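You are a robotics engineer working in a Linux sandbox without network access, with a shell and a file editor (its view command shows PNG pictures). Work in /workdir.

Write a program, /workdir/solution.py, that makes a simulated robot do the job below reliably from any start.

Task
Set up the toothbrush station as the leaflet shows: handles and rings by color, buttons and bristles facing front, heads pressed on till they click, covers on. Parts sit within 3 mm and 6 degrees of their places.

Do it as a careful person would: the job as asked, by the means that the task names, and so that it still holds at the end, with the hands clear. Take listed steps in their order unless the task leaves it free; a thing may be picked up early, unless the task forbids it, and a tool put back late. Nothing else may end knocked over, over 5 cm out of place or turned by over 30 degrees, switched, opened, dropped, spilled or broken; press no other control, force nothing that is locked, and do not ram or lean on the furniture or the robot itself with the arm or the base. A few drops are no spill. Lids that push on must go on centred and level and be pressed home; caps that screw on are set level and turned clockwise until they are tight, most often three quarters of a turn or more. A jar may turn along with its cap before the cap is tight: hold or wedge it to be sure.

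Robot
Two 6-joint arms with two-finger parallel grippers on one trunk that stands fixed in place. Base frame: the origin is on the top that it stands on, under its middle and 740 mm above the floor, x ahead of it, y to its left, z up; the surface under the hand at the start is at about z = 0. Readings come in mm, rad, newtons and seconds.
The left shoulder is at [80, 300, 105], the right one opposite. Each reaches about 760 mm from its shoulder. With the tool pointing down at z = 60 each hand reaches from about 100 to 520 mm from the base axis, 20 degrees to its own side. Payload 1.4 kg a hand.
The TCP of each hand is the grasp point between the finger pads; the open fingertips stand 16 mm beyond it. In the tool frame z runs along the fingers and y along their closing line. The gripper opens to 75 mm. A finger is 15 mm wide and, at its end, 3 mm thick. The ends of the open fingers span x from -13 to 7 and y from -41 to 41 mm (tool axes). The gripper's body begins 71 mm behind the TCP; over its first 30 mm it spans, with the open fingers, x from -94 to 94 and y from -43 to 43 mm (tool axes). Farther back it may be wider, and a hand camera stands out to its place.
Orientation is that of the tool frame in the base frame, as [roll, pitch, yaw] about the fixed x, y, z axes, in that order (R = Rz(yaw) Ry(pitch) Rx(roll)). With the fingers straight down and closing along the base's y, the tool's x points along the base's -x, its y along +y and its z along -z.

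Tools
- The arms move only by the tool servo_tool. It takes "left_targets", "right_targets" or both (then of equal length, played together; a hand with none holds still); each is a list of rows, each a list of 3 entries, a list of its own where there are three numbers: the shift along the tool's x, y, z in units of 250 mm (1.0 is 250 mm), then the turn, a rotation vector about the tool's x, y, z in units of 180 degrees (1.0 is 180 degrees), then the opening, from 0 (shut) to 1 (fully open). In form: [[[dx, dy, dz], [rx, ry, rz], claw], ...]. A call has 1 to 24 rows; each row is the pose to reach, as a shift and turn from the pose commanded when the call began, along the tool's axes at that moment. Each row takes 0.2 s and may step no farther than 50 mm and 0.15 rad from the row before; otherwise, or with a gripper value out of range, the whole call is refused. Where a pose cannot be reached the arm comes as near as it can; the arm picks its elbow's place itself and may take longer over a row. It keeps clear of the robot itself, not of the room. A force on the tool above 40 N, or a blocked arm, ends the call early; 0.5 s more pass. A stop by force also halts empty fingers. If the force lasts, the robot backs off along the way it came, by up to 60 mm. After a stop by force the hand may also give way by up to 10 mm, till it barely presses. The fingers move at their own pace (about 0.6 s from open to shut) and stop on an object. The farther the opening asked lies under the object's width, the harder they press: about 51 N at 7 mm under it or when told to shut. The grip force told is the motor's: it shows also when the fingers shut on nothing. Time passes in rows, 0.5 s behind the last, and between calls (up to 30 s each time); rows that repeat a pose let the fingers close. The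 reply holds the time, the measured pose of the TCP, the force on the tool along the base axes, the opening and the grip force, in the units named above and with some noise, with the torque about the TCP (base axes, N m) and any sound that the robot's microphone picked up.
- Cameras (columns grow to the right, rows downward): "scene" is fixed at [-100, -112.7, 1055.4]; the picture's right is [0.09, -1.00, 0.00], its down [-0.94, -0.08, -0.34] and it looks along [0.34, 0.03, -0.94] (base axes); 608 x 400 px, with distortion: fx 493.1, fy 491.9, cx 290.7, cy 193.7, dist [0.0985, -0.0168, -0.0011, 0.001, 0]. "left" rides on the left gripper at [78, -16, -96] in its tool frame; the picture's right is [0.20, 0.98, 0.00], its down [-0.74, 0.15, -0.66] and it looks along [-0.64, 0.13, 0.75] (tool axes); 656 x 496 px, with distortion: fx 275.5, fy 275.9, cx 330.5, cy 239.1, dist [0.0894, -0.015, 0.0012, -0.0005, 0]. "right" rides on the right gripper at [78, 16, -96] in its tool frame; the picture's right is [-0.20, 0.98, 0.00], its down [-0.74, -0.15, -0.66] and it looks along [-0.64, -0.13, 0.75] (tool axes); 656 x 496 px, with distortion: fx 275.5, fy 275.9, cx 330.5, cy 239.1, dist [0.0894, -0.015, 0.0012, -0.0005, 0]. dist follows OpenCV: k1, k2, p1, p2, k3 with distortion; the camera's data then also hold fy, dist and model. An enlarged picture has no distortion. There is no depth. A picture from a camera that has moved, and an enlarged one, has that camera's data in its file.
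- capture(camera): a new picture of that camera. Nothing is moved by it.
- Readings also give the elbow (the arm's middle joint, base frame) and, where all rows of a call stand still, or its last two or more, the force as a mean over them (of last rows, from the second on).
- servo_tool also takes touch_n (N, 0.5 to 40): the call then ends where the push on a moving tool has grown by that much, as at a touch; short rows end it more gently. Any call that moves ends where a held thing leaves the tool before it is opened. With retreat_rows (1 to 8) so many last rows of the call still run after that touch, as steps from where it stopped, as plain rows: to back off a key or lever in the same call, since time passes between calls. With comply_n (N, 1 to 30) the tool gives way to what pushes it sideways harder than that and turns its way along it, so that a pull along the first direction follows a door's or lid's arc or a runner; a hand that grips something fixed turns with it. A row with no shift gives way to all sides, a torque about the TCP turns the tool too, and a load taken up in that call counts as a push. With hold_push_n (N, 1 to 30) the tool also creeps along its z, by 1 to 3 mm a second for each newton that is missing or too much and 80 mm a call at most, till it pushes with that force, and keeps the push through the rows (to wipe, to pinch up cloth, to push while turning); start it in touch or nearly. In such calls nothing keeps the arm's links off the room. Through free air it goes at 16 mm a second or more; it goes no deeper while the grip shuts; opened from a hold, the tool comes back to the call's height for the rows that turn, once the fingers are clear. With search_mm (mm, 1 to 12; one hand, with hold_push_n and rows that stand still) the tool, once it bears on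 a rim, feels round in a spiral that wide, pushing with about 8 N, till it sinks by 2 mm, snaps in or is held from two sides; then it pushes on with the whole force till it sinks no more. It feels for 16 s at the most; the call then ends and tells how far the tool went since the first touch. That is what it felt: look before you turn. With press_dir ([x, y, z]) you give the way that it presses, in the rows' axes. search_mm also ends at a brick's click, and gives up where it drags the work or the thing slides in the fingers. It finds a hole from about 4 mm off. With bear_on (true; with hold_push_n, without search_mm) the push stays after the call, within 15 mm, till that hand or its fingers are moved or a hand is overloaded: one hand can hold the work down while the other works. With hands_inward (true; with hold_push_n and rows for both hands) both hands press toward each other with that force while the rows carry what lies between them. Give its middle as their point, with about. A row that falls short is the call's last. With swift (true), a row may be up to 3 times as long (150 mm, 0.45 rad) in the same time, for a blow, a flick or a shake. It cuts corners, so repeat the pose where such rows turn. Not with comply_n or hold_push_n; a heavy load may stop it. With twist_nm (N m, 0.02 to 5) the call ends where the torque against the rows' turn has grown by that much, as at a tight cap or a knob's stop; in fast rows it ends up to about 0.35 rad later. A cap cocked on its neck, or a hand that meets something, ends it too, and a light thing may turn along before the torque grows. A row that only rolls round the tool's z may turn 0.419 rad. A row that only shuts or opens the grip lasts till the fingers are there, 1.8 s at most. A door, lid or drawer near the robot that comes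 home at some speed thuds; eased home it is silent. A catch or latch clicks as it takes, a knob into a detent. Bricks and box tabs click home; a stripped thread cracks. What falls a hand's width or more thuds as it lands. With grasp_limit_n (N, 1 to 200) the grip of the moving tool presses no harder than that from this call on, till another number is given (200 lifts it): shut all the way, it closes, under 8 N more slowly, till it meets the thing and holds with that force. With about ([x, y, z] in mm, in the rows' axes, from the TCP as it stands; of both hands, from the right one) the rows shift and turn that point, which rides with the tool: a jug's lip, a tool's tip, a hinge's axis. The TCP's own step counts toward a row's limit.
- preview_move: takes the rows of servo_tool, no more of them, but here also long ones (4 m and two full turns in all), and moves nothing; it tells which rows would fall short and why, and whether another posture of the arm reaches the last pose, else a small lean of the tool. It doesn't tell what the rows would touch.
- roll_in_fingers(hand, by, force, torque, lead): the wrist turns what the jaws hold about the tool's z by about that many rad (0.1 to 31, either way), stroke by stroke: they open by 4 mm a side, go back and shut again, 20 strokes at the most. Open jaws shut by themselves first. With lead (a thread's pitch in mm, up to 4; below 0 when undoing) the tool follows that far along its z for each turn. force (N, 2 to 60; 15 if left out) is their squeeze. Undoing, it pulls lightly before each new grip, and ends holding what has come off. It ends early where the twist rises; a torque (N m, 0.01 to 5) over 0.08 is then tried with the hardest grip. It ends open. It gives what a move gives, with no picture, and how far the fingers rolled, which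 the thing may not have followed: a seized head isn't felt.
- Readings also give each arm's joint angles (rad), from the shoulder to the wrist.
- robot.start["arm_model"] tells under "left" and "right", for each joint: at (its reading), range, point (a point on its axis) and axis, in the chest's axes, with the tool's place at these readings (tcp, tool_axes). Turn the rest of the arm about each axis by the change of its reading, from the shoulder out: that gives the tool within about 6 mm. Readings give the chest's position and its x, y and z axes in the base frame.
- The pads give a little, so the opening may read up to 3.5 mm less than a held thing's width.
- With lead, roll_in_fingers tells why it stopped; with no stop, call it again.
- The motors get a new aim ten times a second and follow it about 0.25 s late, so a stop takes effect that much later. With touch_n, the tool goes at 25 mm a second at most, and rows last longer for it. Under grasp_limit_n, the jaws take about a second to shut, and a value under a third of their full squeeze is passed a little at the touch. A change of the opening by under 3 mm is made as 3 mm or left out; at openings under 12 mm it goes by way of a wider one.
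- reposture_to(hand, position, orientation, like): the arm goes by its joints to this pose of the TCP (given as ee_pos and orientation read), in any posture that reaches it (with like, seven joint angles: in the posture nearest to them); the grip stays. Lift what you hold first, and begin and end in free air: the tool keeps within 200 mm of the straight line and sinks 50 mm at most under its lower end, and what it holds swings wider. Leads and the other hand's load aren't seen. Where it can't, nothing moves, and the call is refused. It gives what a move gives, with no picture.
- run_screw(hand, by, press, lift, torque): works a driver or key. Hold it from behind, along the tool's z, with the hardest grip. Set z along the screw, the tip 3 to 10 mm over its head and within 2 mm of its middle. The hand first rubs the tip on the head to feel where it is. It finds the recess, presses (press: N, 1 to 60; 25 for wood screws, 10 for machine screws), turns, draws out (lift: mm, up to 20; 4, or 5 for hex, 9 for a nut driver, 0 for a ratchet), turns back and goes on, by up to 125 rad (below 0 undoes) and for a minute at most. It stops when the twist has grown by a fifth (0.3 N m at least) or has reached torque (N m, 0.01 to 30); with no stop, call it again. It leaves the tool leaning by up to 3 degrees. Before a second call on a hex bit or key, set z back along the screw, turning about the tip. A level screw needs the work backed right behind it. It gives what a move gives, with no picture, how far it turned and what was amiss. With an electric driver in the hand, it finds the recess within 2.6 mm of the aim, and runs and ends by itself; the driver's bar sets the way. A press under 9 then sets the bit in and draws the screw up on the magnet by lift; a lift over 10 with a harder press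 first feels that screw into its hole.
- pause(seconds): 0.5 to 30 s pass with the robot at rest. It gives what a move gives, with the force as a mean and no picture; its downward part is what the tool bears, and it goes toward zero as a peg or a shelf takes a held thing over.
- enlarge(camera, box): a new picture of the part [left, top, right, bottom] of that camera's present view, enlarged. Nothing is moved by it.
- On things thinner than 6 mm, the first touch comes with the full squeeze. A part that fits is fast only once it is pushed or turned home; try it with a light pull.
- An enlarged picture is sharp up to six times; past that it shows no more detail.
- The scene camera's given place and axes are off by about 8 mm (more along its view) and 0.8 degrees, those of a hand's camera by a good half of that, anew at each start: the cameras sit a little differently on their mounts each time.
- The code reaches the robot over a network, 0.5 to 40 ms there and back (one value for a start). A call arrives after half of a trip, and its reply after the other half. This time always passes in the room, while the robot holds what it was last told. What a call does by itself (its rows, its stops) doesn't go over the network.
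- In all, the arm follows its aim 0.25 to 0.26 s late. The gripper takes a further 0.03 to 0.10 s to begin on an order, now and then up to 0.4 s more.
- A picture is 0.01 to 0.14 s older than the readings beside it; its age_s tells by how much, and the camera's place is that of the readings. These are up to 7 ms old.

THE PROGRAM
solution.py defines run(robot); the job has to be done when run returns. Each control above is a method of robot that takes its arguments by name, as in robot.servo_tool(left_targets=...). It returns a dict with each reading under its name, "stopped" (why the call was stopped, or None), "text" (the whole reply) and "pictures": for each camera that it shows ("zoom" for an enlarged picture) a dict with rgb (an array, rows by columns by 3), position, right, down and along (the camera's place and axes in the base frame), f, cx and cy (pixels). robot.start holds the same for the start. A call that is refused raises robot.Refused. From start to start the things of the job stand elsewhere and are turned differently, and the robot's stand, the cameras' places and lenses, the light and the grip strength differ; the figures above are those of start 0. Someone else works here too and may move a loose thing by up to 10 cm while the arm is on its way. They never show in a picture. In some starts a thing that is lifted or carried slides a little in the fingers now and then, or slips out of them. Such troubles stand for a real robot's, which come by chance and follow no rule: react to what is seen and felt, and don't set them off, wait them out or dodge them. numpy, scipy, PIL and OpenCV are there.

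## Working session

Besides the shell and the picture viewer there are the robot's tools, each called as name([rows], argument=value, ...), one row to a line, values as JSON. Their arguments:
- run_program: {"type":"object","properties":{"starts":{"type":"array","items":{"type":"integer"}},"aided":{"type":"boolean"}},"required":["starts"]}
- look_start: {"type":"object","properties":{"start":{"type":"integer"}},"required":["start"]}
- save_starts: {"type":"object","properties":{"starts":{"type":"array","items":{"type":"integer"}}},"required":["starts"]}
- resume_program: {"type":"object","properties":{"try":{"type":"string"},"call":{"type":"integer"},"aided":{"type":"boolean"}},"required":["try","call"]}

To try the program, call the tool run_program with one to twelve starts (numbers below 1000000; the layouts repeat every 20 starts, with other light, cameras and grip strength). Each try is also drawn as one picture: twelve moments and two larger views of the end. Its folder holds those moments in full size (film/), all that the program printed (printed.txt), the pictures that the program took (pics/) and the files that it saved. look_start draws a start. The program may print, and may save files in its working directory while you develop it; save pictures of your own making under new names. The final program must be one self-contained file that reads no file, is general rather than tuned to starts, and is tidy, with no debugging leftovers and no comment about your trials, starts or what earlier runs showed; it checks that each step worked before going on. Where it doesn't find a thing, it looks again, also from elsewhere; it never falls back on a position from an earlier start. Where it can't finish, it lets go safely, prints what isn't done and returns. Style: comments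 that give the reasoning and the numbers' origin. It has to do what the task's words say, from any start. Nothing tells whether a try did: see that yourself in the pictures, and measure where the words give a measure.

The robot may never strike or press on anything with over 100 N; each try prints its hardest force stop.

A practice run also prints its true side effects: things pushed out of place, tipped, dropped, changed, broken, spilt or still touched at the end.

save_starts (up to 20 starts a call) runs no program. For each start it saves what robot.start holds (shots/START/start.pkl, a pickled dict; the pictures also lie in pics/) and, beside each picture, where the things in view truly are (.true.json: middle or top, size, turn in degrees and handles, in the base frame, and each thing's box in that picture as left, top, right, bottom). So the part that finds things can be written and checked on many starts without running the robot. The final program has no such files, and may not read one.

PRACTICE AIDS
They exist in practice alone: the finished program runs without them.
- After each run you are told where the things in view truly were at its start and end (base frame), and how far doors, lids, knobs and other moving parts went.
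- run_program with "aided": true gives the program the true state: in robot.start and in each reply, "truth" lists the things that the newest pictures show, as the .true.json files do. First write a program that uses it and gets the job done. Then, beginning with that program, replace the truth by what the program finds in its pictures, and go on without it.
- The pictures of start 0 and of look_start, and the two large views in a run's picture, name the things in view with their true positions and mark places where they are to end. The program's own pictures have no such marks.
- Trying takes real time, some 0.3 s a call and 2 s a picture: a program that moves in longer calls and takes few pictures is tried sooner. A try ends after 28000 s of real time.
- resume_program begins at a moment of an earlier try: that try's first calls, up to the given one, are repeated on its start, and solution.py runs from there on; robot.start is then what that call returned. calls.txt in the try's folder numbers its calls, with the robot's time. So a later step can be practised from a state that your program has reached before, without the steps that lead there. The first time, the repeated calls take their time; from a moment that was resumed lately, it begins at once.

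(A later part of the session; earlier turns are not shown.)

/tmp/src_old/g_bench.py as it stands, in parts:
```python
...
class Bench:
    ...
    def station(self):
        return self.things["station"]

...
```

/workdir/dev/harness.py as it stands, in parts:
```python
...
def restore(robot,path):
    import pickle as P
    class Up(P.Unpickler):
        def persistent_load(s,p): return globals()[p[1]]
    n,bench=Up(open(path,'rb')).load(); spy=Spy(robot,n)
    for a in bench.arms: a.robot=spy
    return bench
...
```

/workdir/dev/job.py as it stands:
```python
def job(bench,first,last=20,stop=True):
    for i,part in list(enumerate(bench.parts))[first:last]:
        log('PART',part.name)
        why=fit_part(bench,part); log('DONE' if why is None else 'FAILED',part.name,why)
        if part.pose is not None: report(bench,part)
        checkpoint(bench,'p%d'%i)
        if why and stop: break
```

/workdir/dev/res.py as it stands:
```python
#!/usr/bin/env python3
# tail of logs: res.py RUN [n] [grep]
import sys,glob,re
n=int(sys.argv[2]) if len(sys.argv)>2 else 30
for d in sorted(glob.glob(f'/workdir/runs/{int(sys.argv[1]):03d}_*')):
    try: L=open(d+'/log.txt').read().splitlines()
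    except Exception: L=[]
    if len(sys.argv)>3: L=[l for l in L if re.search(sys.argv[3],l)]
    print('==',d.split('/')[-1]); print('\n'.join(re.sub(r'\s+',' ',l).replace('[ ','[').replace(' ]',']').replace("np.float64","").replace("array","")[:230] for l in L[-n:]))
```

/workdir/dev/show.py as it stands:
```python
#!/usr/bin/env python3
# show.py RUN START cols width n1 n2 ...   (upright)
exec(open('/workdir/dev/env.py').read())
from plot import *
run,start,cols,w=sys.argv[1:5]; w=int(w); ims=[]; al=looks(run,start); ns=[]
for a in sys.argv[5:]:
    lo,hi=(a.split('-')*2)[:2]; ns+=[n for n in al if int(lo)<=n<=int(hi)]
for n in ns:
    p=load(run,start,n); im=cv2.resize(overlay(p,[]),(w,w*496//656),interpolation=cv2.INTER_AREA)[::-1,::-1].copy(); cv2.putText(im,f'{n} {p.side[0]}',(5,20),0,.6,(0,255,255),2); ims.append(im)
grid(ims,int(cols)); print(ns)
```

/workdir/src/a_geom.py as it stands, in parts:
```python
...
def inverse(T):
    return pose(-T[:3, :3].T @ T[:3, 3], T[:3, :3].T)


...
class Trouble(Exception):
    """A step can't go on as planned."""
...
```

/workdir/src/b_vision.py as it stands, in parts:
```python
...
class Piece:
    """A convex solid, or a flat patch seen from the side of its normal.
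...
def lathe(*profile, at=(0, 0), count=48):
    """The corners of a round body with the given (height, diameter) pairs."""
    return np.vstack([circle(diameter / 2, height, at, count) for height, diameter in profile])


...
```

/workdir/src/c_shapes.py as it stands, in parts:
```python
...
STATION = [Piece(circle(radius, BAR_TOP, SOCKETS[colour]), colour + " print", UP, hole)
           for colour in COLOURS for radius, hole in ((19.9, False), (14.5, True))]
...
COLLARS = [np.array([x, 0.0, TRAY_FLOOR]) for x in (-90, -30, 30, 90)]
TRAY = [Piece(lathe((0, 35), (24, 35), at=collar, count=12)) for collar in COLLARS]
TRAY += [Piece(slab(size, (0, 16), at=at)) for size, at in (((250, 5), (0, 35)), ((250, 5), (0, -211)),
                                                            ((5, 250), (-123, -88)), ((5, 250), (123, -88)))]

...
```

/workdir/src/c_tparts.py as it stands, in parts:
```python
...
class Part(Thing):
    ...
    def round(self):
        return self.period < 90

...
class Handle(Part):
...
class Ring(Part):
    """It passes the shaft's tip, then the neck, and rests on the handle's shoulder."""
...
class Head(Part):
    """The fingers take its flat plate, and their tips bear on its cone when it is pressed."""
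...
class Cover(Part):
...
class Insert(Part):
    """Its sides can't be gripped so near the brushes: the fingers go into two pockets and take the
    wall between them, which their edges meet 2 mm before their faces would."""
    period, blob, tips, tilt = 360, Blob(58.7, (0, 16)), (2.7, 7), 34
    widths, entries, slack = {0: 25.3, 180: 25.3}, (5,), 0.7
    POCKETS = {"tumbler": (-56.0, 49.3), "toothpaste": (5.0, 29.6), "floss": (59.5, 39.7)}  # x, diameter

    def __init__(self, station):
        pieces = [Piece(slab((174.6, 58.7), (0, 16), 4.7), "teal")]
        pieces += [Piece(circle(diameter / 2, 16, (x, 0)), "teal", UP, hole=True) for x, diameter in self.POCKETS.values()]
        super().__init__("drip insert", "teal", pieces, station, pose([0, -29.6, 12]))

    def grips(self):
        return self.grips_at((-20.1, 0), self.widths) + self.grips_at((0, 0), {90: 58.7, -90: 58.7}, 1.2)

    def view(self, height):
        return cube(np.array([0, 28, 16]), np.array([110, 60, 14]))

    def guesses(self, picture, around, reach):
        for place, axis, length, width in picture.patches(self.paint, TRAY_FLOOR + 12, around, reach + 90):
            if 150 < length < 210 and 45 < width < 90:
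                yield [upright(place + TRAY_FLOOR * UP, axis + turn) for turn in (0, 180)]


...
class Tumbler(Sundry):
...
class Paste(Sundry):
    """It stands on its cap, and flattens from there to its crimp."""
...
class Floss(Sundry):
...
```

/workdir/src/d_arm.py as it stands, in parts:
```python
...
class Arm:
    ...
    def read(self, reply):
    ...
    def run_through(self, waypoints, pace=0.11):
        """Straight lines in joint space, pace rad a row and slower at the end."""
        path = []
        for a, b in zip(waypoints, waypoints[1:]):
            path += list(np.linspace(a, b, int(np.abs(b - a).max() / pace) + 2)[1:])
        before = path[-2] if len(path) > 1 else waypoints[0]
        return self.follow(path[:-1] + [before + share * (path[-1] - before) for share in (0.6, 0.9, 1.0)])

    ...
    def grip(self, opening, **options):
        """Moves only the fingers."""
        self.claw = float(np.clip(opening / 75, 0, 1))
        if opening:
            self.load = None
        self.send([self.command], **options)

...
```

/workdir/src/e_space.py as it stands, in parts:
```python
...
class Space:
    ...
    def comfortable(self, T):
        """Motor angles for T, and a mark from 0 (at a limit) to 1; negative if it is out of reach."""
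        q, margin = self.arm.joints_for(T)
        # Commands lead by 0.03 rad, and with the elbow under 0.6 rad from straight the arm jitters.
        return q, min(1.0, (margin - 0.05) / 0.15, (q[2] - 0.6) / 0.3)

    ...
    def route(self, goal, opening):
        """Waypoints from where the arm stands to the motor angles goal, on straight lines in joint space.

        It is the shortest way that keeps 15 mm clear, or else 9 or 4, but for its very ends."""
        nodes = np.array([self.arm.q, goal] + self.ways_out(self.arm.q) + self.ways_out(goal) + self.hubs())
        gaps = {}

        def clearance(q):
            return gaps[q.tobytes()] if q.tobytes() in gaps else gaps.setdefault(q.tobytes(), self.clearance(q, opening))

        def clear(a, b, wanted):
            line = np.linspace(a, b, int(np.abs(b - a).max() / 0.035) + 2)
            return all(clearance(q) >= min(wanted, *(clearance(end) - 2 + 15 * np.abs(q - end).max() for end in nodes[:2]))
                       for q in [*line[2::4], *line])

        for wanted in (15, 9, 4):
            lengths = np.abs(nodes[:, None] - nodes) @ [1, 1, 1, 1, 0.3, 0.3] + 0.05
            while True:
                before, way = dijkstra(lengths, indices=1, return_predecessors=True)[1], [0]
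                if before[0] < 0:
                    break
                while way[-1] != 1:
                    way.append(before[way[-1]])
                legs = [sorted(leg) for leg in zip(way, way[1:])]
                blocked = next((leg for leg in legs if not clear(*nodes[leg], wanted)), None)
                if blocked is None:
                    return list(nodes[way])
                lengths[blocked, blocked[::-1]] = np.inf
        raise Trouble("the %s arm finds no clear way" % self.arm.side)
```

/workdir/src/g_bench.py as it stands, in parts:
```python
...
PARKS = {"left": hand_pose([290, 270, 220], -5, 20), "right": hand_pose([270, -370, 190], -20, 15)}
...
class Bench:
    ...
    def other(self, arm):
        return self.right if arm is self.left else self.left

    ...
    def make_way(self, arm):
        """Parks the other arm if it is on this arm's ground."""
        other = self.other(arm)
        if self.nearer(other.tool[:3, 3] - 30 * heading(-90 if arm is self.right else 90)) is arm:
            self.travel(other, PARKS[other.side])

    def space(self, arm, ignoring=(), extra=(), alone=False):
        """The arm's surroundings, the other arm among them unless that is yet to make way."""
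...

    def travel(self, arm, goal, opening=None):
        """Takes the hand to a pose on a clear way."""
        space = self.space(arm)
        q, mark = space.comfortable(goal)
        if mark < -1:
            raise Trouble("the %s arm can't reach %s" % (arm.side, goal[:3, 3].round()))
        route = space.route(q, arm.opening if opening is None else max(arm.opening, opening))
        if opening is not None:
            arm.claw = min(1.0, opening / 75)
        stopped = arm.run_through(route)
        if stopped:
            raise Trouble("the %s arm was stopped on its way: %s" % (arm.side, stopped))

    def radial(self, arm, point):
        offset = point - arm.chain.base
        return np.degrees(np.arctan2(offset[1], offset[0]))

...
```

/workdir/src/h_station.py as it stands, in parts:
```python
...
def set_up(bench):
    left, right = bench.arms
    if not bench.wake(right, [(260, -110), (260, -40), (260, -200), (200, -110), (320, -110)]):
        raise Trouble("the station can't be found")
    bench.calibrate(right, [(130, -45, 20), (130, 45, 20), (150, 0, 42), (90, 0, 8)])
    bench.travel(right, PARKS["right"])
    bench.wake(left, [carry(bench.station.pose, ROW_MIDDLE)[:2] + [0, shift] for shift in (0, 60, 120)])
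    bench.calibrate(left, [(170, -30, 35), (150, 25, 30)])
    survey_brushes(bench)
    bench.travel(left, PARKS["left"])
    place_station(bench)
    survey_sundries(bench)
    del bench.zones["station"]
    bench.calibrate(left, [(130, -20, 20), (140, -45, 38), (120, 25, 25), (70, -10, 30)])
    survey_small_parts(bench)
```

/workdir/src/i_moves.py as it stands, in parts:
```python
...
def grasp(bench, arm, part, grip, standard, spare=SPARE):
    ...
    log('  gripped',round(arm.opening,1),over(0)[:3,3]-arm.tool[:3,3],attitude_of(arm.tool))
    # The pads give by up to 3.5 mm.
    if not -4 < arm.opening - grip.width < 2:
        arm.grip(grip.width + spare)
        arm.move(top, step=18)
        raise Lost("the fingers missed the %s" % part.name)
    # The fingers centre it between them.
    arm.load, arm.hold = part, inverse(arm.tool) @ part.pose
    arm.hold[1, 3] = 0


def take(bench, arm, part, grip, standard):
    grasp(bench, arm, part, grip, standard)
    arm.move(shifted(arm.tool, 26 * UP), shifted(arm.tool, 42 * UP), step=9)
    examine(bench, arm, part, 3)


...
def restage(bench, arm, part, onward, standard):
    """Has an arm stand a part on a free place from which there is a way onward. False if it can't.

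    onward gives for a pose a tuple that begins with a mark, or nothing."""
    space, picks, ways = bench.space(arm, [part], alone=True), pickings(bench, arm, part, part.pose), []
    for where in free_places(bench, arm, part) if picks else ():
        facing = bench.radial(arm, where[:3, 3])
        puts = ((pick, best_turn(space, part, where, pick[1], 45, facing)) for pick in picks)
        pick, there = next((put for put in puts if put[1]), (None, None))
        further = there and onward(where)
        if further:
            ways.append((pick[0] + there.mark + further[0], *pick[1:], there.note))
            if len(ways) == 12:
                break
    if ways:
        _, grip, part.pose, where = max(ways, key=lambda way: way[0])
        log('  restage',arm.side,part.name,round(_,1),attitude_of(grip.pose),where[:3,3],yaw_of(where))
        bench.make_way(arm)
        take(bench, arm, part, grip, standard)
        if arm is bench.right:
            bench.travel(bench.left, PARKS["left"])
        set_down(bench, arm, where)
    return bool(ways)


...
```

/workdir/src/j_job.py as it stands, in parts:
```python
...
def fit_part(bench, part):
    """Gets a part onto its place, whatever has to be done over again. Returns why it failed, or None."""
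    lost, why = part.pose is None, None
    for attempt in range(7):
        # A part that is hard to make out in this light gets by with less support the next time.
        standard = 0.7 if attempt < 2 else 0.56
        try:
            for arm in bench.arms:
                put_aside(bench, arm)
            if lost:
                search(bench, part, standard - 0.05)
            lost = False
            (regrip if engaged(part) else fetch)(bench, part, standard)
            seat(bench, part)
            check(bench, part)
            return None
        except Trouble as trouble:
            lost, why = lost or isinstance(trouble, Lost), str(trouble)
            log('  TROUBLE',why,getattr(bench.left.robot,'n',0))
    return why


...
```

```bash
cd /workdir && python3 - <<'E'
p='src/e_space.py'; s=open(p).read()
s=s.replace('''        raise Trouble("the %s arm finds no clear way" % self.arm.side)
''','''        return None
''').replace('''        """Waypoints from where the arm stands to the motor angles goal, on straight lines in joint space.
''','''        """Waypoints from where the arm stands to the motor angles goal, on straight lines in joint space, or None.
''')
open(p,'w').write(s)
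p='src/g_bench.py'; s=open(p).read()
old=s[s.index('    def travel('):s.index('    def radial(')]
new='''    def travel(self, arm, goal, opening=None, yielding=False):
        """Takes the hand to a pose on a clear way. The other arm yields if there is none."""
        q, mark = self.space(arm).comfortable(goal)
        if mark < -1:
            raise Trouble("the %s arm can't reach %s" % (arm.side, goal[:3, 3].round()))
        widest = max(arm.opening, opening or 0)
        route = self.space(arm).route(q, widest)
        if route is None and not yielding:
            self.park(self.other(arm), yielding=True)
            route = self.space(arm).route(q, widest)
        if route is None:
            raise Trouble("the %s arm finds no clear way" % arm.side)
        if opening is not None:
            arm.claw = min(1.0, opening / 75)
        stopped = arm.run_through(route)
        if stopped:
            raise Trouble("the %s arm was stopped on its way: %s" % (arm.side, stopped))

    def park(self, arm, yielding=False):
        if gap(arm.tool, PARKS[arm.side])[0] > 20:
            self.travel(arm, PARKS[arm.side], yielding=yielding)

'''
s=s.replace(old,new)
s=s.replace("            self.travel(other, PARKS[other.side])\n","            self.park(other)\n")
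open(p,'w').write(s)
p='src/i_moves.py'; s=open(p).read()
s=s.replace('''        bench.make_way(arm)
        take(bench, arm, part, grip, standard)
        if arm is bench.right:
            bench.travel(bench.left, PARKS["left"])
''','''        if arm is bench.right:
            bench.park(bench.left)
        bench.make_way(arm)
        take(bench, arm, part, grip, standard)
''')
open(p,'w').write(s)
p='src/h_station.py'; s=open(p).read()
s=s.replace('bench.travel(right, PARKS["right"])','bench.park(right)').replace('bench.travel(left, PARKS["left"])','bench.park(left)')
open(p,'w').write(s)
E
cat > solution.py <<'E'
exec(open('/workdir/dev/env.py').read())
@guarded
def run(robot):
    job(restore(robot,'/workdir/runs/024_start0/p15.ckpt'),16)
E
head -3 runs/024_start0/calls.txt; tail -2 runs/024_start0/calls.txt | cut -c1-200
```

```text
1 1.9 s servo_tool
2 4.8 s servo_tool
3 4.8 s capture
696 866.5 s enlarge
697 866.6 s enlarge
```

resume_program(try="024_start0", call=697, aided=true)

```text
start 0: the program ran to its end; ended at 1060 s after 88 calls; force stops 0; side effects: none; picture: runs/025_start0/film.png
truly, at the start (base frame, mm): toothbrush station middle [306.0, -97.0, 18.0], turned -84.0 degrees; drip insert middle [236.0, -435.0, 12.0], turned -101.0 degrees; rinsing tumbler middle [318.0, -518.0, 40.0], turned -101.0 degrees; travel toothpaste middle [345.0, -385.0, 47.0], turned -101.0 degrees; floss pot middle [332.0, -450.0, 21.0], turned -101.0 degrees; blue brush handle middle [403.0, 160.0, 74.0], turned -90.0 degrees; blue name ring middle [282.0, 220.0, 9.0], turned -90.0 degrees; bristle cover middle [222.0, 265.0, 19.0], turned 28.0 degrees; pink brush handle middle [403.0, 280.0, 74.0], turned -90.0 degrees; pink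 name ring middle [282.0, 100.0, 9.0], turned -90.0 degrees; bristle cover middle [225.0, 220.0, 19.0], turned -90.0 degrees; green brush handle middle [403.0, 100.0, 74.0], turned -90.0 degrees; green name ring middle [282.0, 280.0, 9.0], turned -90.0 degrees; bristle cover middle [225.0, 160.0, 19.0], turned -90.0 degrees; orange brush handle middle [403.0, 220.0, 74.0], turned -90.0 degrees; orange name ring middle [282.0, 160.0, 9.0], turned -90.0 degrees
truly, at the end (base frame, mm): toothbrush station middle [211.0, -17.0, 18.0], turned 178.0 degrees; drip insert middle [235.0, -443.0, 12.0], turned -102.0 degrees; rinsing tumbler middle [318.0, -518.0, 40.0], turned -101.0 degrees; travel toothpaste middle [345.0, -385.0, 47.0], turned -101.0 degrees; floss pot middle [332.0, -450.0, 21.0], turned -101.0 degrees; blue brush handle middle [305.0, -57.0, 82.0], turned 177.0 degrees; blue name ring middle [306.0, -58.0, 129.0], turned -163.0 degrees; bristle cover middle [114.0, -47.0, 188.0], turned -3.0 degrees; pink brush handle middle [242.0, -55.0, 82.0], turned 177.0 degrees; pink name ring middle [242.0, -55.0, 129.0], turned -129.0 degrees; bristle cover middle [179.0, -50.0, 188.0], turned 178.0 degrees; green brush handle middle [178.0, -53.0, 82.0], turned 177.0 degrees; green name ring middle [177.0, -53.0, 129.0], turned 174.0 degrees; bristle cover middle [305.0, -53.0, 188.0], turned 178.0 degrees; orange brush handle middle [114.0, -51.0, 82.0], turned 178.0 degrees; orange name ring middle [114.0, -51.0, 129.0], turned -156.0 degrees
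```

```bash
cd /workdir && python3 dev/res.py 25 200 | cut -c1-190 | head -40; python3 dev/show.py 25 0 3 430 698-712
```

```text
== 025_start0
PART drip insert
 restage right drip insert 2.9 ((90.0), (22.0)) [479. -9.74 0.] -30.00000000000003
 examine drip insert [248.7 -436.55 2.94] -100.6 0.8 moved [3.14 1.11 -0.02] [-0.52 0.24 0.25] 0.97 False 702
 examine drip insert [248.92 -436.62 2.81] -100.7 0.8 moved [0.22 -0.07 -0.14] [0.06 0.07 -0.13] 0.92 False 704
 gripped 20.6 [-0.16 0.12 0.79] ((-10.61323245291913), (21.88496659130802))
 TROUBLE the fingers missed the drip insert 709
 scan drip insert [246.43 -436.98] 0.97 (([246.02, -437.77, 2.89]), -101) 712
 restage right drip insert 2.9 ((90.0), (22.0)) [479. -9.74 0.] -30.00000000000003
 examine drip insert [248.58 -437.79 2.74] -100.8 0.8 moved [2.56 -0.02 -0.16] [-0.2 0.06 0.03] 0.97 False 715
 examine drip insert [249.03 -437.12 3.02] -100.7 0.8 moved [0.46 0.66 0.28] [0.04 0.09 0.03] 0.93 False 717
 gripped 20.6 [0.15 0.59 0.19] ((-10.90560548869223), (21.837542537343257))
 TROUBLE the fingers missed the drip insert 721
 scan drip insert [246.2 -437.34] 0.97 (([246.14, -438.38, 2.81]), -101) 724
 restage right drip insert 2.9 ((90.0), (22.0)) [479. -9.74 0.] -30.00000000000003
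 examine drip insert [248.61 -438.02 2.72] -100.8 0.8 moved [2.48 0.36 -0.09] [-0.22 0.1 0.16] 0.97 False 727
 examine drip insert [248.97 -437.79 3.02] -100.8 0.8 moved [0.35 0.24 0.3] [0. 0.08 0.03] 0.94 False 729
 gripped 20.6 [-0.17 0.61 0.3] ((-11.15957928202185), (22.033948608643122))
 TROUBLE the fingers missed the drip insert 734
 scan drip insert [246.23 -438.23] 0.97 (([246.01, -439. , 2.75]), -101) 737
 restage right drip insert 2.9 ((90.0), (22.0)) [479. -9.74 0.] -30.00000000000003
 examine drip insert [248.55 -438.79 3.02] -100.8 0.8 moved [2.54 0.21 0.27] [-0.28 0.05 0.21] 0.97 False 740
 examine drip insert [248.25 -438.66 2.84] -101.0 0.9 moved [-0.3 0.13 -0.18] [0.01 0.24 -0.2] 0.93 False 742
 gripped 20.6 [-0.28 -0.65 -0.25] ((-10.614917814555861), (22.029677511292373))
 TROUBLE the fingers missed the drip insert 748
 scan drip insert [246.31 -438.09] 0.96 (([246.22, -439.05, 2.72]), -101) 751
 restage right drip insert 2.9 ((90.0), (22.0)) [479. -9.74 0.] -30.00000000000003
 examine drip insert [248.3 -439.08 2.69] -100.9 0.8 moved [2.08 -0.03 -0.04] [-0.26 0.09 0.16] 0.97 False 754
 examine drip insert [248.28 -438.86 2.82] -101.0 0.9 moved [-0.01 0.22 0.14] [0.04 0.23 -0.16] 0.91 False 756
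 gripped 20.6 [0.53 -0.13 1.12] ((-11.053858340965865), (21.94950349173826))
 TROUBLE the fingers missed the drip insert 760
 scan drip insert [245.64 -444.] 0.96 (([245.26, -443.74, 3.02]), -101) 763
 restage right drip insert 2.9 ((90.0), (22.0)) [479. -9.74 0.] -30.00000000000003
 examine drip insert [247.58 -443.59 2.59] -100.9 0.8 moved [2.32 0.15 -0.43] [-0.2 0.11 0.16] 0.97 False 766
 examine drip insert [248.24 -443.59 2.84] -101.0 0.8 moved [0.66 -0. 0.25] [0.04 0.14 -0.06] 0.92 False 768
 gripped 20.6 [-0.47 0.33 -0.36] ((-10.931440567368691), (22.201576702474128))
 TROUBLE the fingers missed the drip insert 772
 scan drip insert [245.34 -445.1] 0.97 (([245.51, -444.6 , 2.74]), -101) 775
 restage right drip insert 2.9 ((90.0), (22.0)) [479. -9.74 0.] -30.00000000000003
 examine drip insert [247.83 -444.52 2.93] -101.0 0.9 moved [2.32 0.08 0.19] [-0.28 0.06 0.13] 0.97 False 778
[701, 702, 704, 711, 712]
```

```bash
cd /workdir && python3 - <<'E'
p='src/c_tparts.py'; s=open(p).read()
s=s.replace('{0: 25.3, 180: 25.3}','{0: 21.6, 180: 21.6}').replace('''take the
    wall between them, which their edges meet 2 mm before their faces would."""''','''take the
    wall between them."""''').replace("(-20.1, 0)","(-20.6, 0)")
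open(p,'w').write(s)
E
cat > solution.py <<'E'
exec(open('/workdir/dev/env.py').read())
@guarded
def run(robot):
    bench=restore(robot,'/workdir/runs/024_start0/p15.ckpt'); refresh(bench)
    job(bench,16)
E
cat >> dev/job.py <<'E'
def refresh(bench):
    """take over the present class constants and shapes"""
    fresh=[Handle(c,bench.station) for c in COLOURS]; ins=Insert(bench.station)
    fresh=fresh+[Ring(h) for h in fresh]+[Head(h) for h in fresh]+[Cover(Head(h)) for h in fresh]+[ins,Tumbler(ins),Paste(ins),Floss(ins)]
    for old,new in zip(bench.parts,fresh):
        for k,v in vars(new).items():
            if k not in ('pose','carrier','seat','seated'): setattr(old,k,v)
E
```

```text
(no output)
```

resume_program(try="024_start0", call=697, aided=true)

```text
start 0: the program ran to its end; ended at 1148 s after 235 calls; force stops 0; side effects: tb drip is still touched; picture: runs/026_start0/film.png
truly, at the start (base frame, mm): toothbrush station middle [306.0, -97.0, 18.0], turned -84.0 degrees; drip insert middle [236.0, -435.0, 12.0], turned -101.0 degrees; rinsing tumbler middle [318.0, -518.0, 40.0], turned -101.0 degrees; travel toothpaste middle [345.0, -385.0, 47.0], turned -101.0 degrees; floss pot middle [332.0, -450.0, 21.0], turned -101.0 degrees; blue brush handle middle [403.0, 160.0, 74.0], turned -90.0 degrees; blue name ring middle [282.0, 220.0, 9.0], turned -90.0 degrees; bristle cover middle [222.0, 265.0, 19.0], turned 28.0 degrees; pink brush handle middle [403.0, 280.0, 74.0], turned -90.0 degrees; pink name ring middle [282.0, 100.0, 9.0], turned -90.0 degrees; bristle cover middle [225.0, 220.0, 19.0], turned -90.0 degrees; green brush handle middle [403.0, 100.0, 74.0], turned -90.0 degrees; green name ring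 middle [282.0, 280.0, 9.0], turned -90.0 degrees; bristle cover middle [225.0, 160.0, 19.0], turned -90.0 degrees; orange brush handle middle [403.0, 220.0, 74.0], turned -90.0 degrees; orange name ring middle [282.0, 160.0, 9.0], turned -90.0 degrees
truly, at the end (base frame, mm): toothbrush station middle [211.0, -17.0, 18.0], turned 178.0 degrees; drip insert middle [201.0, 14.0, 46.0], turned 179.0 degrees; rinsing tumbler middle [318.0, -518.0, 40.0], turned -101.0 degrees; travel toothpaste middle [345.0, -385.0, 47.0], turned -101.0 degrees; floss pot middle [332.0, -450.0, 21.0], turned -101.0 degrees; blue brush handle middle [305.0, -58.0, 82.0], turned 177.0 degrees; blue name ring middle [306.0, -58.0, 129.0], turned -163.0 degrees; bristle cover middle [114.0, -47.0, 188.0], turned -3.0 degrees; pink brush handle middle [242.0, -55.0, 82.0], turned 177.0 degrees; pink name ring middle [242.0, -55.0, 129.0], turned -129.0 degrees; bristle cover middle [179.0, -50.0, 188.0], turned 178.0 degrees; green brush handle middle [178.0, -53.0, 82.0], turned 177.0 degrees; green name ring middle [177.0, -53.0, 129.0], turned 174.0 degrees; bristle cover middle [305.0, -53.0, 188.0], turned 178.0 degrees; orange brush handle middle [114.0, -51.0, 82.0], turned 178.0 degrees; orange name ring middle [114.0, -51.0, 129.0], turned -156.0 degrees
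```

```bash
cd /workdir && python3 dev/res.py 26 200 | cut -c1-200 | head -42; python3 dev/show.py 26 0 4 330 722-760
```

```text
== 026_start0
PART drip insert
 restage right drip insert 2.9 ((90.0), (22.0)) [479. -9.74 0.] -30.00000000000003
 examine drip insert [248.71 -436.7 2.6] -100.6 0.8 moved [3.15 0.96 -0.36] [-0.49 0.2 0.24] 0.97 False 702
 examine drip insert [248.87 -436.75 2.94] -100.8 0.8 moved [0.16 -0.05 0.34] [0.04 0.14 -0.14] 0.92 False 704
 gripped 20.6 [-0.3 -0.15 1.28] ((-10.633831199644609), (21.93757746587657))
 examine drip insert [251.99 -417.43 42.05] -101.3 1.4 moved [0.31 0.23 0.32] [0.69 -0.22 0.33] 0.32 True 709
 examine drip insert [481.93 -11.68 47.77] -30.0 0.5 moved [-2.17 -0.08 1.26] [-0.13 0.71 0.05] 0.3 True 711
 restage left drip insert 4.7 ((-0.0), (34.00000000000001)) [325. 188.26 4.] -90.00000000000001
 examine drip insert [480.53 -13.37 0.47] -29.7 1.0 moved [-1.73 1.32 0.47] [-0.61 -0.85 0.28] 0.54 True 721
 TROUBLE the drip insert isn't where it was 721
 scan drip insert [495.79 -18.61] 0.99 (([496.95, -21.83, -0.22]), -30) 724
 restage left drip insert 4.5 ((-0.0), (34.00000000000001)) [325. 188.26 4.] -59.99999999999999
 examine drip insert [497.8 -23.22 -0.7] -30.0 0.4 moved [0.84 -1.39 -0.48] [-0.13 -0.27 0.23] 1.0 False 727
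 examine drip insert [497.87 -23.83 -1.06] -29.8 0.3 moved [0.08 -0.61 -0.36] [0.02 -0.12 0.16] 0.97 False 729
 gripped 58.0 [0.23 0.07 0.07] ((-29.921387692173933), (34.146514748216))
 examine drip insert [494.47 -21.01 27.62] -29.9 1.8 moved [0.15 0.24 -0.49] [0.18 -0.11 -0.07] 0.96 False 733
 examine drip insert [328.19 186.94 50.98] -59.8 0.6 moved [-0.04 0.02 0.05] [0.05 0.01 -0.11] 0.97 False 735
 plan 3.29 ((90.0), (34.00000000000001)) ((-91.7432770996958), (34.090532509240504))
 examine drip insert [340.11 181.73 4.89] -58.0 0.3 moved [1.16 4.78 0.89] [0.25 0.06 2.68] 0.43 True 744
 TROUBLE the drip insert isn't where it was 744
 scan drip insert [346.92 177.38] 0.43 (([334.17, 183.85, 12.]), -59) 747
 scan drip insert [358.63 156.28] 0.27 (([350.48, 163.11, 8.44]), -59) 750
 scan drip insert [350.47 184.64] 0.54 (([335.49, 182.45, 9.92]), -58) 753
 plan 3.41 ((90.0), (38.0)) ((-91.74327709969583), (38.090532723974064))
 examine drip insert [337.2 180.88 12.11] -59.0 4.4 moved [-1.09 3.28 2.2] [-3.67 -1.95 -0.59] 0.69 True 756
 examine drip insert [337.14 180.94 11.88] -60.1 5.4 moved [-1.32 2.07 -0.18] [-1.05 -0.17 -1.11] 0.75 True 758
 gripped 20.9 [-0.17 -0.69 -0.15] ((29.85013913884065), (38.462045582230125))
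 examine drip insert [326.46 197.95 51.33] -61.5 5.9 moved [0.59 -0.11 0.91] [1.48 0.32 0.36] 0.33 True 763
 post 194 (1.8, ([117.42, -104.6 , 117.25]), ((43.283987667736184), (43.99999999999999)))
 watch [2.02 -2.01 -3.79] 0.89 766
 measure [-0.61 -5.02 18.42] [-2.22 0.18 -0.2] moved [1.2 0.2 0.9] [-1.4 -1.6 -0.4] [-1.4 -1.6 -0.8] [[0.34, 0.34], [0.58, 0.89]] 769
 measure [0.94 0.27 8.62] [0.55 -0.15 -0.2] moved [0.1 -0. 0.] [0. -0.2 0.5] [-0. -0.3 0.5] [[0.38, 0.24], [0.8, 0.86]] 775
 measure [1.27 0.87 8.64] [0.74 0.18 -0.43] moved [0.1 -0.1 0.1] [0.4 -0.1 0.2] [0.1 0.2 0.2] [[0.37, 0.25], [0.93, 0.88]] 780
 measure [0.97 1.07 8.69] [0.7 0.18 -0.28] moved [-0.1 0.1 0.1] [-0.2 0.1 -0.3] [-0.4 0.2 -0.3] [[0.38, 0.26], [0.91, 0.88]] 785
 thread 5 [4.7 4.7] [-1.2 0.6 1.2]
 measure [-1.44 -0.11 7.42] [-0.35 1.23 -0.4] moved [0.2 -0.1 0.] [0.1 -0.1 0.] [0.2 -0.3 -0.1] [[0.41, 0.22], [0.93, 0.85]] 791
 measure [-0.05 0.33 6.89] [-0.71 0.57 0.01] moved [-0.1 -0.1 0.1] [0.4 0.4 0.2] [0.3 0.3 0.2] [[0.42, 0.31], [0.83, 0.86]] 794
 thread 5 [6.1 4.4] [-0.2 0.9 1.4]
 measure [0.26 -0.1 6.7] [-0.92 0.03 0.65] moved [-0.2 -0.1 -0.1] [0.4 0. 0.4] [0.5 0.1 0.5] [[0.43, 0.32], [0.81, 0.87]] 800
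 measure [0.31 -0.23 6.64] [-0.92 0.3 0.35] moved [0. -0.1 -0.1] [0.3 0. -0.1] [0.4 0. -0.1] [[0.44, 0.34], [0.73, 0.88]] 803
 measure [0.39 0.01 6.83] [-0.97 0.4 0.25] moved [0. -0.1 0.] [0.2 0.1 -0.1] [0.2 0.2 0.] [[0.45, 0.3], [0.8, 0.87]] 806
[723, 724, 726, 727, 729, 733, 735, 743, 744, 746, 747, 749, 750, 752, 753, 755, 756, 758]
```

View /workdir/v/a.png

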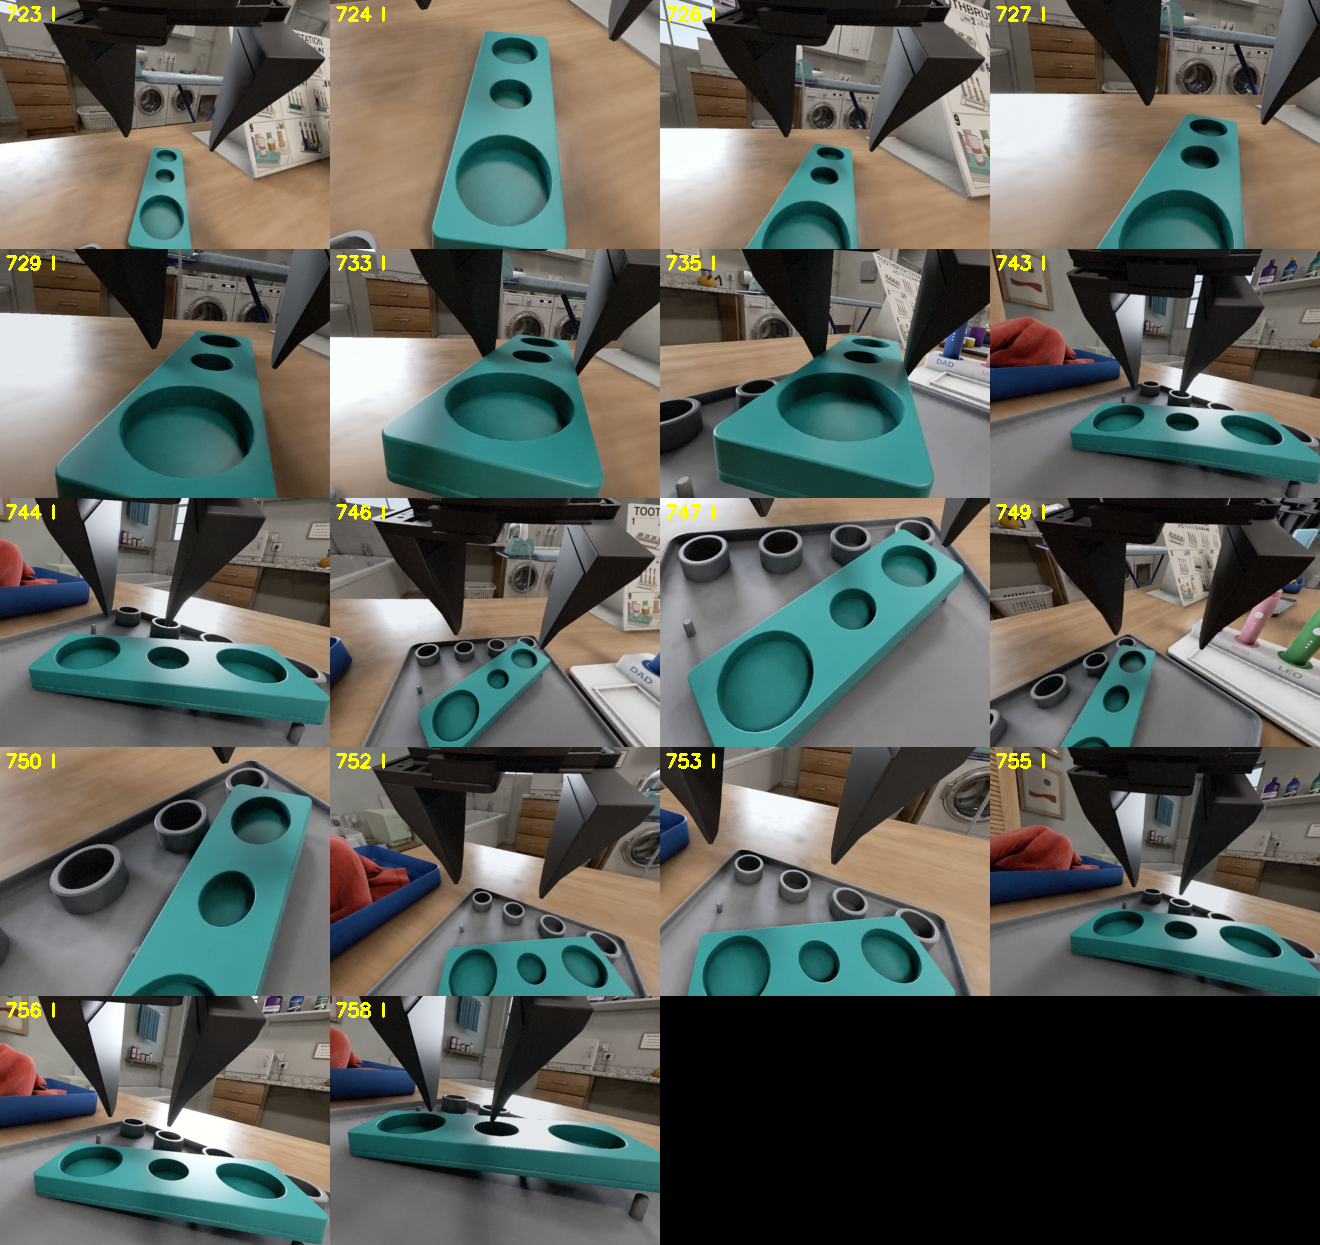

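```bash
cd /workdir && python3 - <<'E'
p='src/c_shapes.py'; s=open(p).read()
s=s.replace('''TRAY = [Piece(lathe((0, 35), (24, 35), at=collar, count=12)) for collar in COLLARS]
''','''TRAY = [Piece(lathe((0, 35), (24, 35), at=collar, count=12)) for collar in COLLARS]
TRAY += [Piece(lathe((0, 6), (17, 6), at=(collar[0], -64), count=6)) for collar in COLLARS]  # the heads' pegs
''')
open(p,'w').write(s)
p='src/i_moves.py'; s=open(p).read()
s=s.replace("    arm.hold[1, 3] = 0\n","    arm.hold[1, 3] = inverse(grip.pose)[1, 3]\n")
open(p,'w').write(s)
E
cat >> dev/job.py <<'E'
    bench.tray.pieces=TRAY; bench.station.pieces=STATION
E
```

```text
(no output)
```

resume_program(try="024_start0", call=697, aided=true)

```text
start 0: the program ran to its end; ended at 1326 s after 322 calls; force stops 0; side effects: none; picture: runs/027_start0/film.png
truly, at the start (base frame, mm): toothbrush station middle [306.0, -97.0, 18.0], turned -84.0 degrees; drip insert middle [236.0, -435.0, 12.0], turned -101.0 degrees; rinsing tumbler middle [318.0, -518.0, 40.0], turned -101.0 degrees; travel toothpaste middle [345.0, -385.0, 47.0], turned -101.0 degrees; floss pot middle [332.0, -450.0, 21.0], turned -101.0 degrees; blue brush handle middle [403.0, 160.0, 74.0], turned -90.0 degrees; blue name ring middle [282.0, 220.0, 9.0], turned -90.0 degrees; bristle cover middle [222.0, 265.0, 19.0], turned 28.0 degrees; pink brush handle middle [403.0, 280.0, 74.0], turned -90.0 degrees; pink name ring middle [282.0, 100.0, 9.0], turned -90.0 degrees; bristle cover middle [225.0, 220.0, 19.0], turned -90.0 degrees; green brush handle middle [403.0, 100.0, 74.0], turned -90.0 degrees; green name ring middle [282.0, 280.0, 9.0], turned -90.0 degrees; bristle cover middle [225.0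, 160.0, 19.0], turned -90.0 degrees; orange brush handle middle [403.0, 220.0, 74.0], turned -90.0 degrees; orange name ring middle [282.0, 160.0, 9.0], turned -90.0 degrees
truly, at the end (base frame, mm): toothbrush station middle [211.0, -17.0, 18.0], turned 178.0 degrees; drip insert middle [211.0, 13.0, 20.0], turned 178.0 degrees; rinsing tumbler middle [266.0, 12.0, 52.0], turned -65.0 degrees; travel toothpaste middle [204.0, 13.0, 59.0], turned -3.0 degrees; floss pot middle [151.0, 16.0, 33.0], turned -92.0 degrees; blue brush handle middle [305.0, -58.0, 82.0], turned 177.0 degrees; blue name ring middle [306.0, -58.0, 129.0], turned -163.0 degrees; bristle cover middle [114.0, -47.0, 188.0], turned -3.0 degrees; pink brush handle middle [242.0, -55.0, 82.0], turned 177.0 degrees; pink name ring middle [242.0, -55.0, 129.0], turned -129.0 degrees; bristle cover middle [179.0, -50.0, 188.0], turned 178.0 degrees; green brush handle middle [178.0, -53.0, 82.0], turned 177.0 degrees; green name ring middle [177.0, -53.0, 129.0], turned 174.0 degrees; bristle cover middle [305.0, -53.0, 188.0], turned 178.0 degrees; orange brush handle middle [114.0, -51.0, 82.0], turned 178.0 degrees; orange name ring middle [114.0, -51.0, 129.0], turned -156.0 degrees
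```

```bash
cd /workdir && python3 dev/res.py 27 300 | sed -E 's/moved \[[^]]*\] \[[^]]*\]( \[[^]]*\])?//' | cut -c1-150
```

```text
== 027_start0
PART drip insert
 restage right drip insert 2.9 ((90.0), (22.0)) [479. -9.74 0.] -30.00000000000003
 examine drip insert [248.61 -436.85 2.6] -100.7 0.8  0.97 False 702
 examine drip insert [248.99 -436.73 2.96] -100.8 0.8  0.93 False 704
 gripped 20.6 [-0.19 0.19 0.21] ((-10.833029093838615), (21.91507893671619))
 examine drip insert [245.62 -435.14 42.06] -100.9 1.6  0.93 False 708
 examine drip insert [478.9 -9.93 49.05] -29.8 0.2  0.72 True 710
 restage left drip insert 4.4 ((-0.0), (34.00000000000001)) [303. 188.26 4.] -90.00000000000001
 examine drip insert [481.41 -14.34 -1.05] -29.0 0.3  1.0 False 720
 examine drip insert [480.87 -14.8 -1.13] -28.9 0.3  0.98 False 722
 gripped 58.3 [-0.28 0.1 0.83] ((-29.218851785851694), (33.84583204998824))
 examine drip insert [478.19 -12.73 29.06] -29.0 1.7  0.97 False 728
 examine drip insert [301.11 189.21 47.54] -89.9 0.6  0.93 False 730
 plan 3.52 ((90.0), (34.00000000000001)) ((-91.7432770996958), (34.090532509240504))
 examine drip insert [304.63 189.68 0.93] -89.7 0.8  0.86 False 740
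 examine drip insert [305.35 188.52 1.09] -89.6 0.9  0.73 True 742
 gripped 20.6 [-1.04 0.14 0.04] ((0.33423696201792885), (33.87950356774644))
 examine drip insert [304.26 188.35 41.84] -89.2 1.6  0.75 True 746
 post 194 (1.8, ([116.79, -104.03, 117.25]), ((42.980900042115195), (43.99999999999999)))
 watch [1.38 -1.67 -3.5] 0.87 749
 measure [-1.8 0.47 25.29] [0.55 -0.01 0.17]  [[0.96, 0.59], [0.0, 0.89]] 751
 measure [-1.29 -2.92 5.39] [-0.09 -0.51 -0.42]  [[0.95, 0.68], [0.92, 0.88]] 755
 measure [0.52 -1.11 6.8] [0.64 -1.39 0.47]  [[0.96, 0.77], [0.95, 0.88]] 760
 measure [0.14 -0.55 8.95] [0.93 -0.8 -0.41]  [[0.95, 0.74], [0.94, 0.88]] 765
 thread 5 [1.6 3.1] [-0.6 -0.5 1.3]
 measure [-0.61 -0.2 6.87] [0.86 -0.79 -0.66]  [[0.95, 0.75], [0.96, 0.87]] 771
 measure [-0.47 -0.11 7.09] [0.85 -0.9 -0.45]  [[0.95, 0.73], [0.95, 0.86]] 776
 measure [-0.15 -0.28 6.26] [0.69 -1.18 -0.22]  [[0.93, 0.74], [0.96, 0.88]] 781
 thread 5 [1.2 2.7] [-1.2 0. 0.6]
 measure [0.53 -0.91 7.51] [0.7 -1.05 -0.45]  [[0.95, 0.74], [0.97, 0.88]] 787
 measure [-0.29 0.25 7.92] [0.84 -0.89 -0.44]  [[0.91, 0.73], [0.96, 0.86]] 792
 measure [-0.06 -0.22 5.97] [0.64 -1.13 -0.51]  [[0.95, 0.74], [0.95, 0.88]] 797
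 thread 5 [1.2 2.7] [-1.7 -0.4 0.9]
 measure [0.08 0.16 7.18] [0.72 -0.95 -0.76]  [[0.95, 0.74], [0.96, 0.88]] 803
 measure [-0.95 -0.42 6.94] [0.39 -0.99 -0.04]  [[0.97, 0.75], [0.94, 0.89]] 808
 measure [0.09 -0.16 7.29] [0.54 -1.12 -0.61]  [[0.96, 0.74], [0.94, 0.9]] 813
 thread 5 [1.6 3.1] [-0.9 0.5 0.4]
 measure [0.17 -0.6 8.37] [0.65 -0.79 -1.26]  [[0.92, 0.73], [0.95, 0.87]] 819
 measure [-1.04 -1.29 7.99] [0.38 -0.64 -0.82]  [[0.97, 0.73], [0.97, 0.88]] 824
 measure [0.24 -0.4 8.65] [0.68 -0.81 -1.4]  [[0.9, 0.7], [0.95, 0.87]] 829
 thread 5 [0.9 4.9] [-0.8 1.2 1.1]
 measure [-0.13 -0.32 6.71] [0.24 -1.26 -0.43]  [[0.95, 0.72], [0.96, 0.87]] 835
 measure [0.05 -0.27 6.93] [0.32 -1.38 -0.16]  [[0.93, 0.75], [0.95, 0.87]] 840
 thread 5 [1.5 1.1] [0.3 -0.8 0.3]
 press 5 [-0.33 0.3 0.52] [-0.1 -1.8 1.] 20.3 False
 measure [0.55 0.63 1.04] [-0.03 0.09 -0.29]  [[0.93, 0.67], [0.94, 0.86]] 846
 askew -0.3
 measure [0.56 0.3 -0.77] [0.35 0.05 -0.38]  [[0.94, 0.79], [0.97, 0.86]] 851
DONE drip insert None
 TRUTH [('station', 211, -17, 18, 178, 0), ('insert', 211, 13, 20, 178, 0)]
CHECKPOINT p16 call 852 clock None {'servo_tool': (100, 317), 'capture': (3, 3), 'enlarge': (52, 39)} cpu 37
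PART tumbler
 restage right tumbler 7.8 ((90.0), (34.00000000000001)) [303. 163.82 4.] -30.00000000000003
 examine tumbler [331.25 -518.42 4.23] -120.6 1.1  0.91 False 857
 examine tumbler [331.65 -518.39 3.93] -120.9 1.3  0.79 True 859
 gripped 47.3 [-0.35 0.42 -0.53] ((-31.1947931303845), (34.28178370284221))
 examine tumbler [330.99 -517.39 44.2] -121.3 1.7  0.69 True 865
 examine tumbler [304.01 163.71 54.2] -29.2 3.2  0.76 True 868
 plan 3.85 ((90.0), (38.0)) ((-91.8109480655657), (38.327896870521855))
 examine tumbler [306.55 163.2 2.7] -126.7 0.6  0.91 False 878
 examine tumbler [306.91 163.14 2.44] -126.8 1.5  0.88 False 880
 gripped 46.7 [0.63 -0.35 3.06] ((-36.647879748007504), (37.69282252169074))
 examine tumbler [304.14 165.52 43.29] -126.7 2.1  0.84 False 884
 post 148 (1.65, ([243.82, -138.27, 112.51]), ((28.1821212012958), (44.0)))
 watch [0.39 0.12 -4.27] 0.93 886
 measure [1.04 1.2 27.36] [1.33 -0.56 -0.38]  [-1.2 -0.3 1.1] [[0.84, 0.57], [0.98, 0.83]] 888
 measure [0.39 0.02 11.5] [-0.19 -0.01 0.05]  [0. 0.5 0.7] [[0.72, 0.33], [0.97, 0.92]] 894
 thread 11.5 [0.8 5.3] [0.3 0.1 -0.2]
 press 5 [1.92 -1.81 -1.43] [2.3 -1.8 3.7] 46.7 False
 measure [0.75 0.2 -0.83] [0.8 -0.91 -0.58]  [-0.3 -0.2 -0.8] [[0.71, 0.59], [0.96, 0.98]] 900
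 askew 0.0
 measure [0.82 0.61 -0.7] [0.86 -0.93 -0.15]  [0.7 0.5 0.6] [[0.68, 0.72], [0.96, 0.93]] 905
DONE tumbler None
 TRUTH [('station', 211, -17, 18, 178, 0), ('tumbler', 266, 12, 52, -65, 0)]
CHECKPOINT p17 call 906 clock None {'servo_tool': (136, 442), 'capture': (5, 5), 'enlarge': (68, 51)} cpu 47
PART toothpaste
 restage right toothpaste 6.8 ((90.0), (34.00000000000001)) [259. 121.93 4.] -30.000000000000004
 examine toothpaste [357.7 -384.64 2.7] -101.6 0.8  0.94 False 910
 examine toothpaste [358.05 -384.94 2.67] -101.9 0.9  0.93 False 912
 gripped 36.8 [-0.23 0.37 1.32] ((-11.854791270179629), (33.840672739091985))
 examine toothpaste [357.46 -384.19 44.31] -102.5 0.4  0.89 False 917
 examine toothpaste [260.93 120.41 51.89] -29.3 0.3  0.89 False 919
 plan 2.8 ((90.0), (34.00000000000001)) ((-91.27244331563342), (34.16940905117095))
 examine toothpaste [262.68 121.8 2.25] 151.1 0.7  0.96 False 929
 examine toothpaste [263.07 121.72 1.94] 151.1 0.6  0.92 False 931
 gripped 37.1 [-0.65 -0.4 0.61] ((-118.47103291667237), (34.148146442670274))
 examine toothpaste [261.89 122.6 42.87] 151.1 1.3  0.93 False 935
 post 105 ((0.93), ([412.26, -101.43, 118.96]), ((109.18577466401211), (32.0)))
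 watch [0.36 -0.38 0.67] 0.82 938
 measure [2.3 -2.89 29.66] [-0.87 -0.39 1.24]  [2. -0.7 0.4] [[0.96, 0.82], [0.9, 0.84], [0.9, 0.0]] 940
 measure [-1.24 -0.56 13.76] [-0.65 0.44 0.72]  [-0.5 -0.8 0.4] [[0.97, 0.76], [0.82, 0.82], [0.37, 0.0]] 944
 measure [0.08 -0.03 13.01] [-0.66 0.46 1.09]  [0.3 -0.1 0.2] [[0.97, 0.75], [0.81, 0.81], [0.38, 0.0]] 949
 thread 11.5 [0.3 6.2] [-0.3 -0.4 -0.5]
 press 5 [0.35 -0.41 -0.86] [2.1 -2.4 4.9] 37.1 False
 measure [0.81 -0.42 -0.75] [0.25 -0.72 -0.76]  [-0. -0. 0.1] [[0.94, 0.77], [0.84, 0.88], [0.64, 0.0]] 955
 askew -0.6
 measure [0.77 -0.03 -0.81] [0.25 -0.36 -1.12]  [0.1 0.4 -0.6] [[0.91, 0.68], [0.96, 0.9], [0.81, 0.0]] 960
DONE toothpaste None
 TRUTH [('station', 211, -17, 18, 178, 0), ('insert', 211, 13, 20, 178, 0), ('toothpaste', 204, 13, 59, -4, 0)]
CHECKPOINT p18 call 961 clock None {'servo_tool': (171, 574), 'capture': (7, 7), 'enlarge': (86, 65)} cpu 57
PART floss
 restage right floss 7.0 ((90.0), (38.0)) [303. 165.97 4.] -45.000000000000014
 examine floss [344.31 -449.3 5.03] -115.6 1.6  0.99 False 966
 examine floss [344.19 -448.58 4.27] -116.2 2.0  0.98 False 968
 gripped 37.1 [-0.46 0.02 1.38] ((-26.213785296492485), (37.90446909201402))
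 examine floss [342.97 -447.71 44.8] -115.5 2.5  0.92 False 973
 examine floss [299.31 169.18 54.97] -44.3 0.8  0.95 False 976
 plan 3.21 ((90.0), (38.0)) ((-91.11696197683732), (37.88929600412487))
 examine floss [306.46 163.9 3.75] -122.1 1.6  0.97 False 987
 examine floss [306.3 163.41 3.18] -121.7 2.0  0.96 False 989
 gripped 36.8 [-0.22 0.55 0.06] ((-31.513634681562866), (38.25479870117399))
 examine floss [305.42 163.16 43.93] -122.1 2.5  0.94 False 993
 post 256 (2.0, ([83.37, -79.78, 112.09]), ((44.2154040349711), (43.99999999999999)))
 watch [-1.25 -4.65 -5.32] 0.75 996
 measure [0.01 0.39 26.19] [1.42 -0.07 0.96]  [-1.3 0.2 1.7] [[0.93, 0.69], [0.55, 0.77], [0.63, 0.0], [0.83, 0.0]] 998
 measure [0.43 -0.07 15.03] [-0.3 0.18 0.85]  [-0. 0.2 0.1] [[0.88, 0.73], [0.68, 0.88], [0.0, 0.0], [0.81, 0.0]] 1001
 thread 11.5 [0.4 12.] [0. 2.9 3.2]
 measure [0.42 -0.34 14.1] [0. 0.68 0.68]  [0.8 0. 0.] [[0.92, 0.73], [0.67, 0.88], [0.0, 0.0], [0.82, 0.0]] 1007
 thread 11.5 [0.2 7.6] [0. -0.2 -0.1]
 press 5 [-0.09 -1.96 -0.2] [0.1 -0.2 3.] 36.8 False
 measure [0.34 -0.35 0.4] [0.35 -0.93 -0.74]  [0.1 -0.5 -0.3] [[0.72, 0.74], [0.64, 0.91], [0.0, 0.0], [0.91, 0.0]] 1013
 askew 0.0
 measure [0.4 -0.13 0.25] [0.45 -0.53 -0.89]  [0.5 -0.6 -0.1] [[0.92, 0.87], [0.75, 0.9], [0.0, 0.0], [0.81, 0.0]] 1018
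DONE floss None
 TRUTH [('station', 211, -17, 18, 178, 0), ('pot', 151, 16, 33, -92, 0)]
CHECKPOINT p19 call 1019 clock None {'servo_tool': (209, 732), 'capture': (9, 9), 'enlarge': (104, 80)} cpu 71
```

View /workdir/runs/027_start0/film.png

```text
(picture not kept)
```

```bash
cd /workdir && python3 dev/show.py 27 0 4 330 910 917 929 960 961 1018 1019 765
```

```text
[910, 917, 929, 960, 961, 1018, 1019, 765]
```

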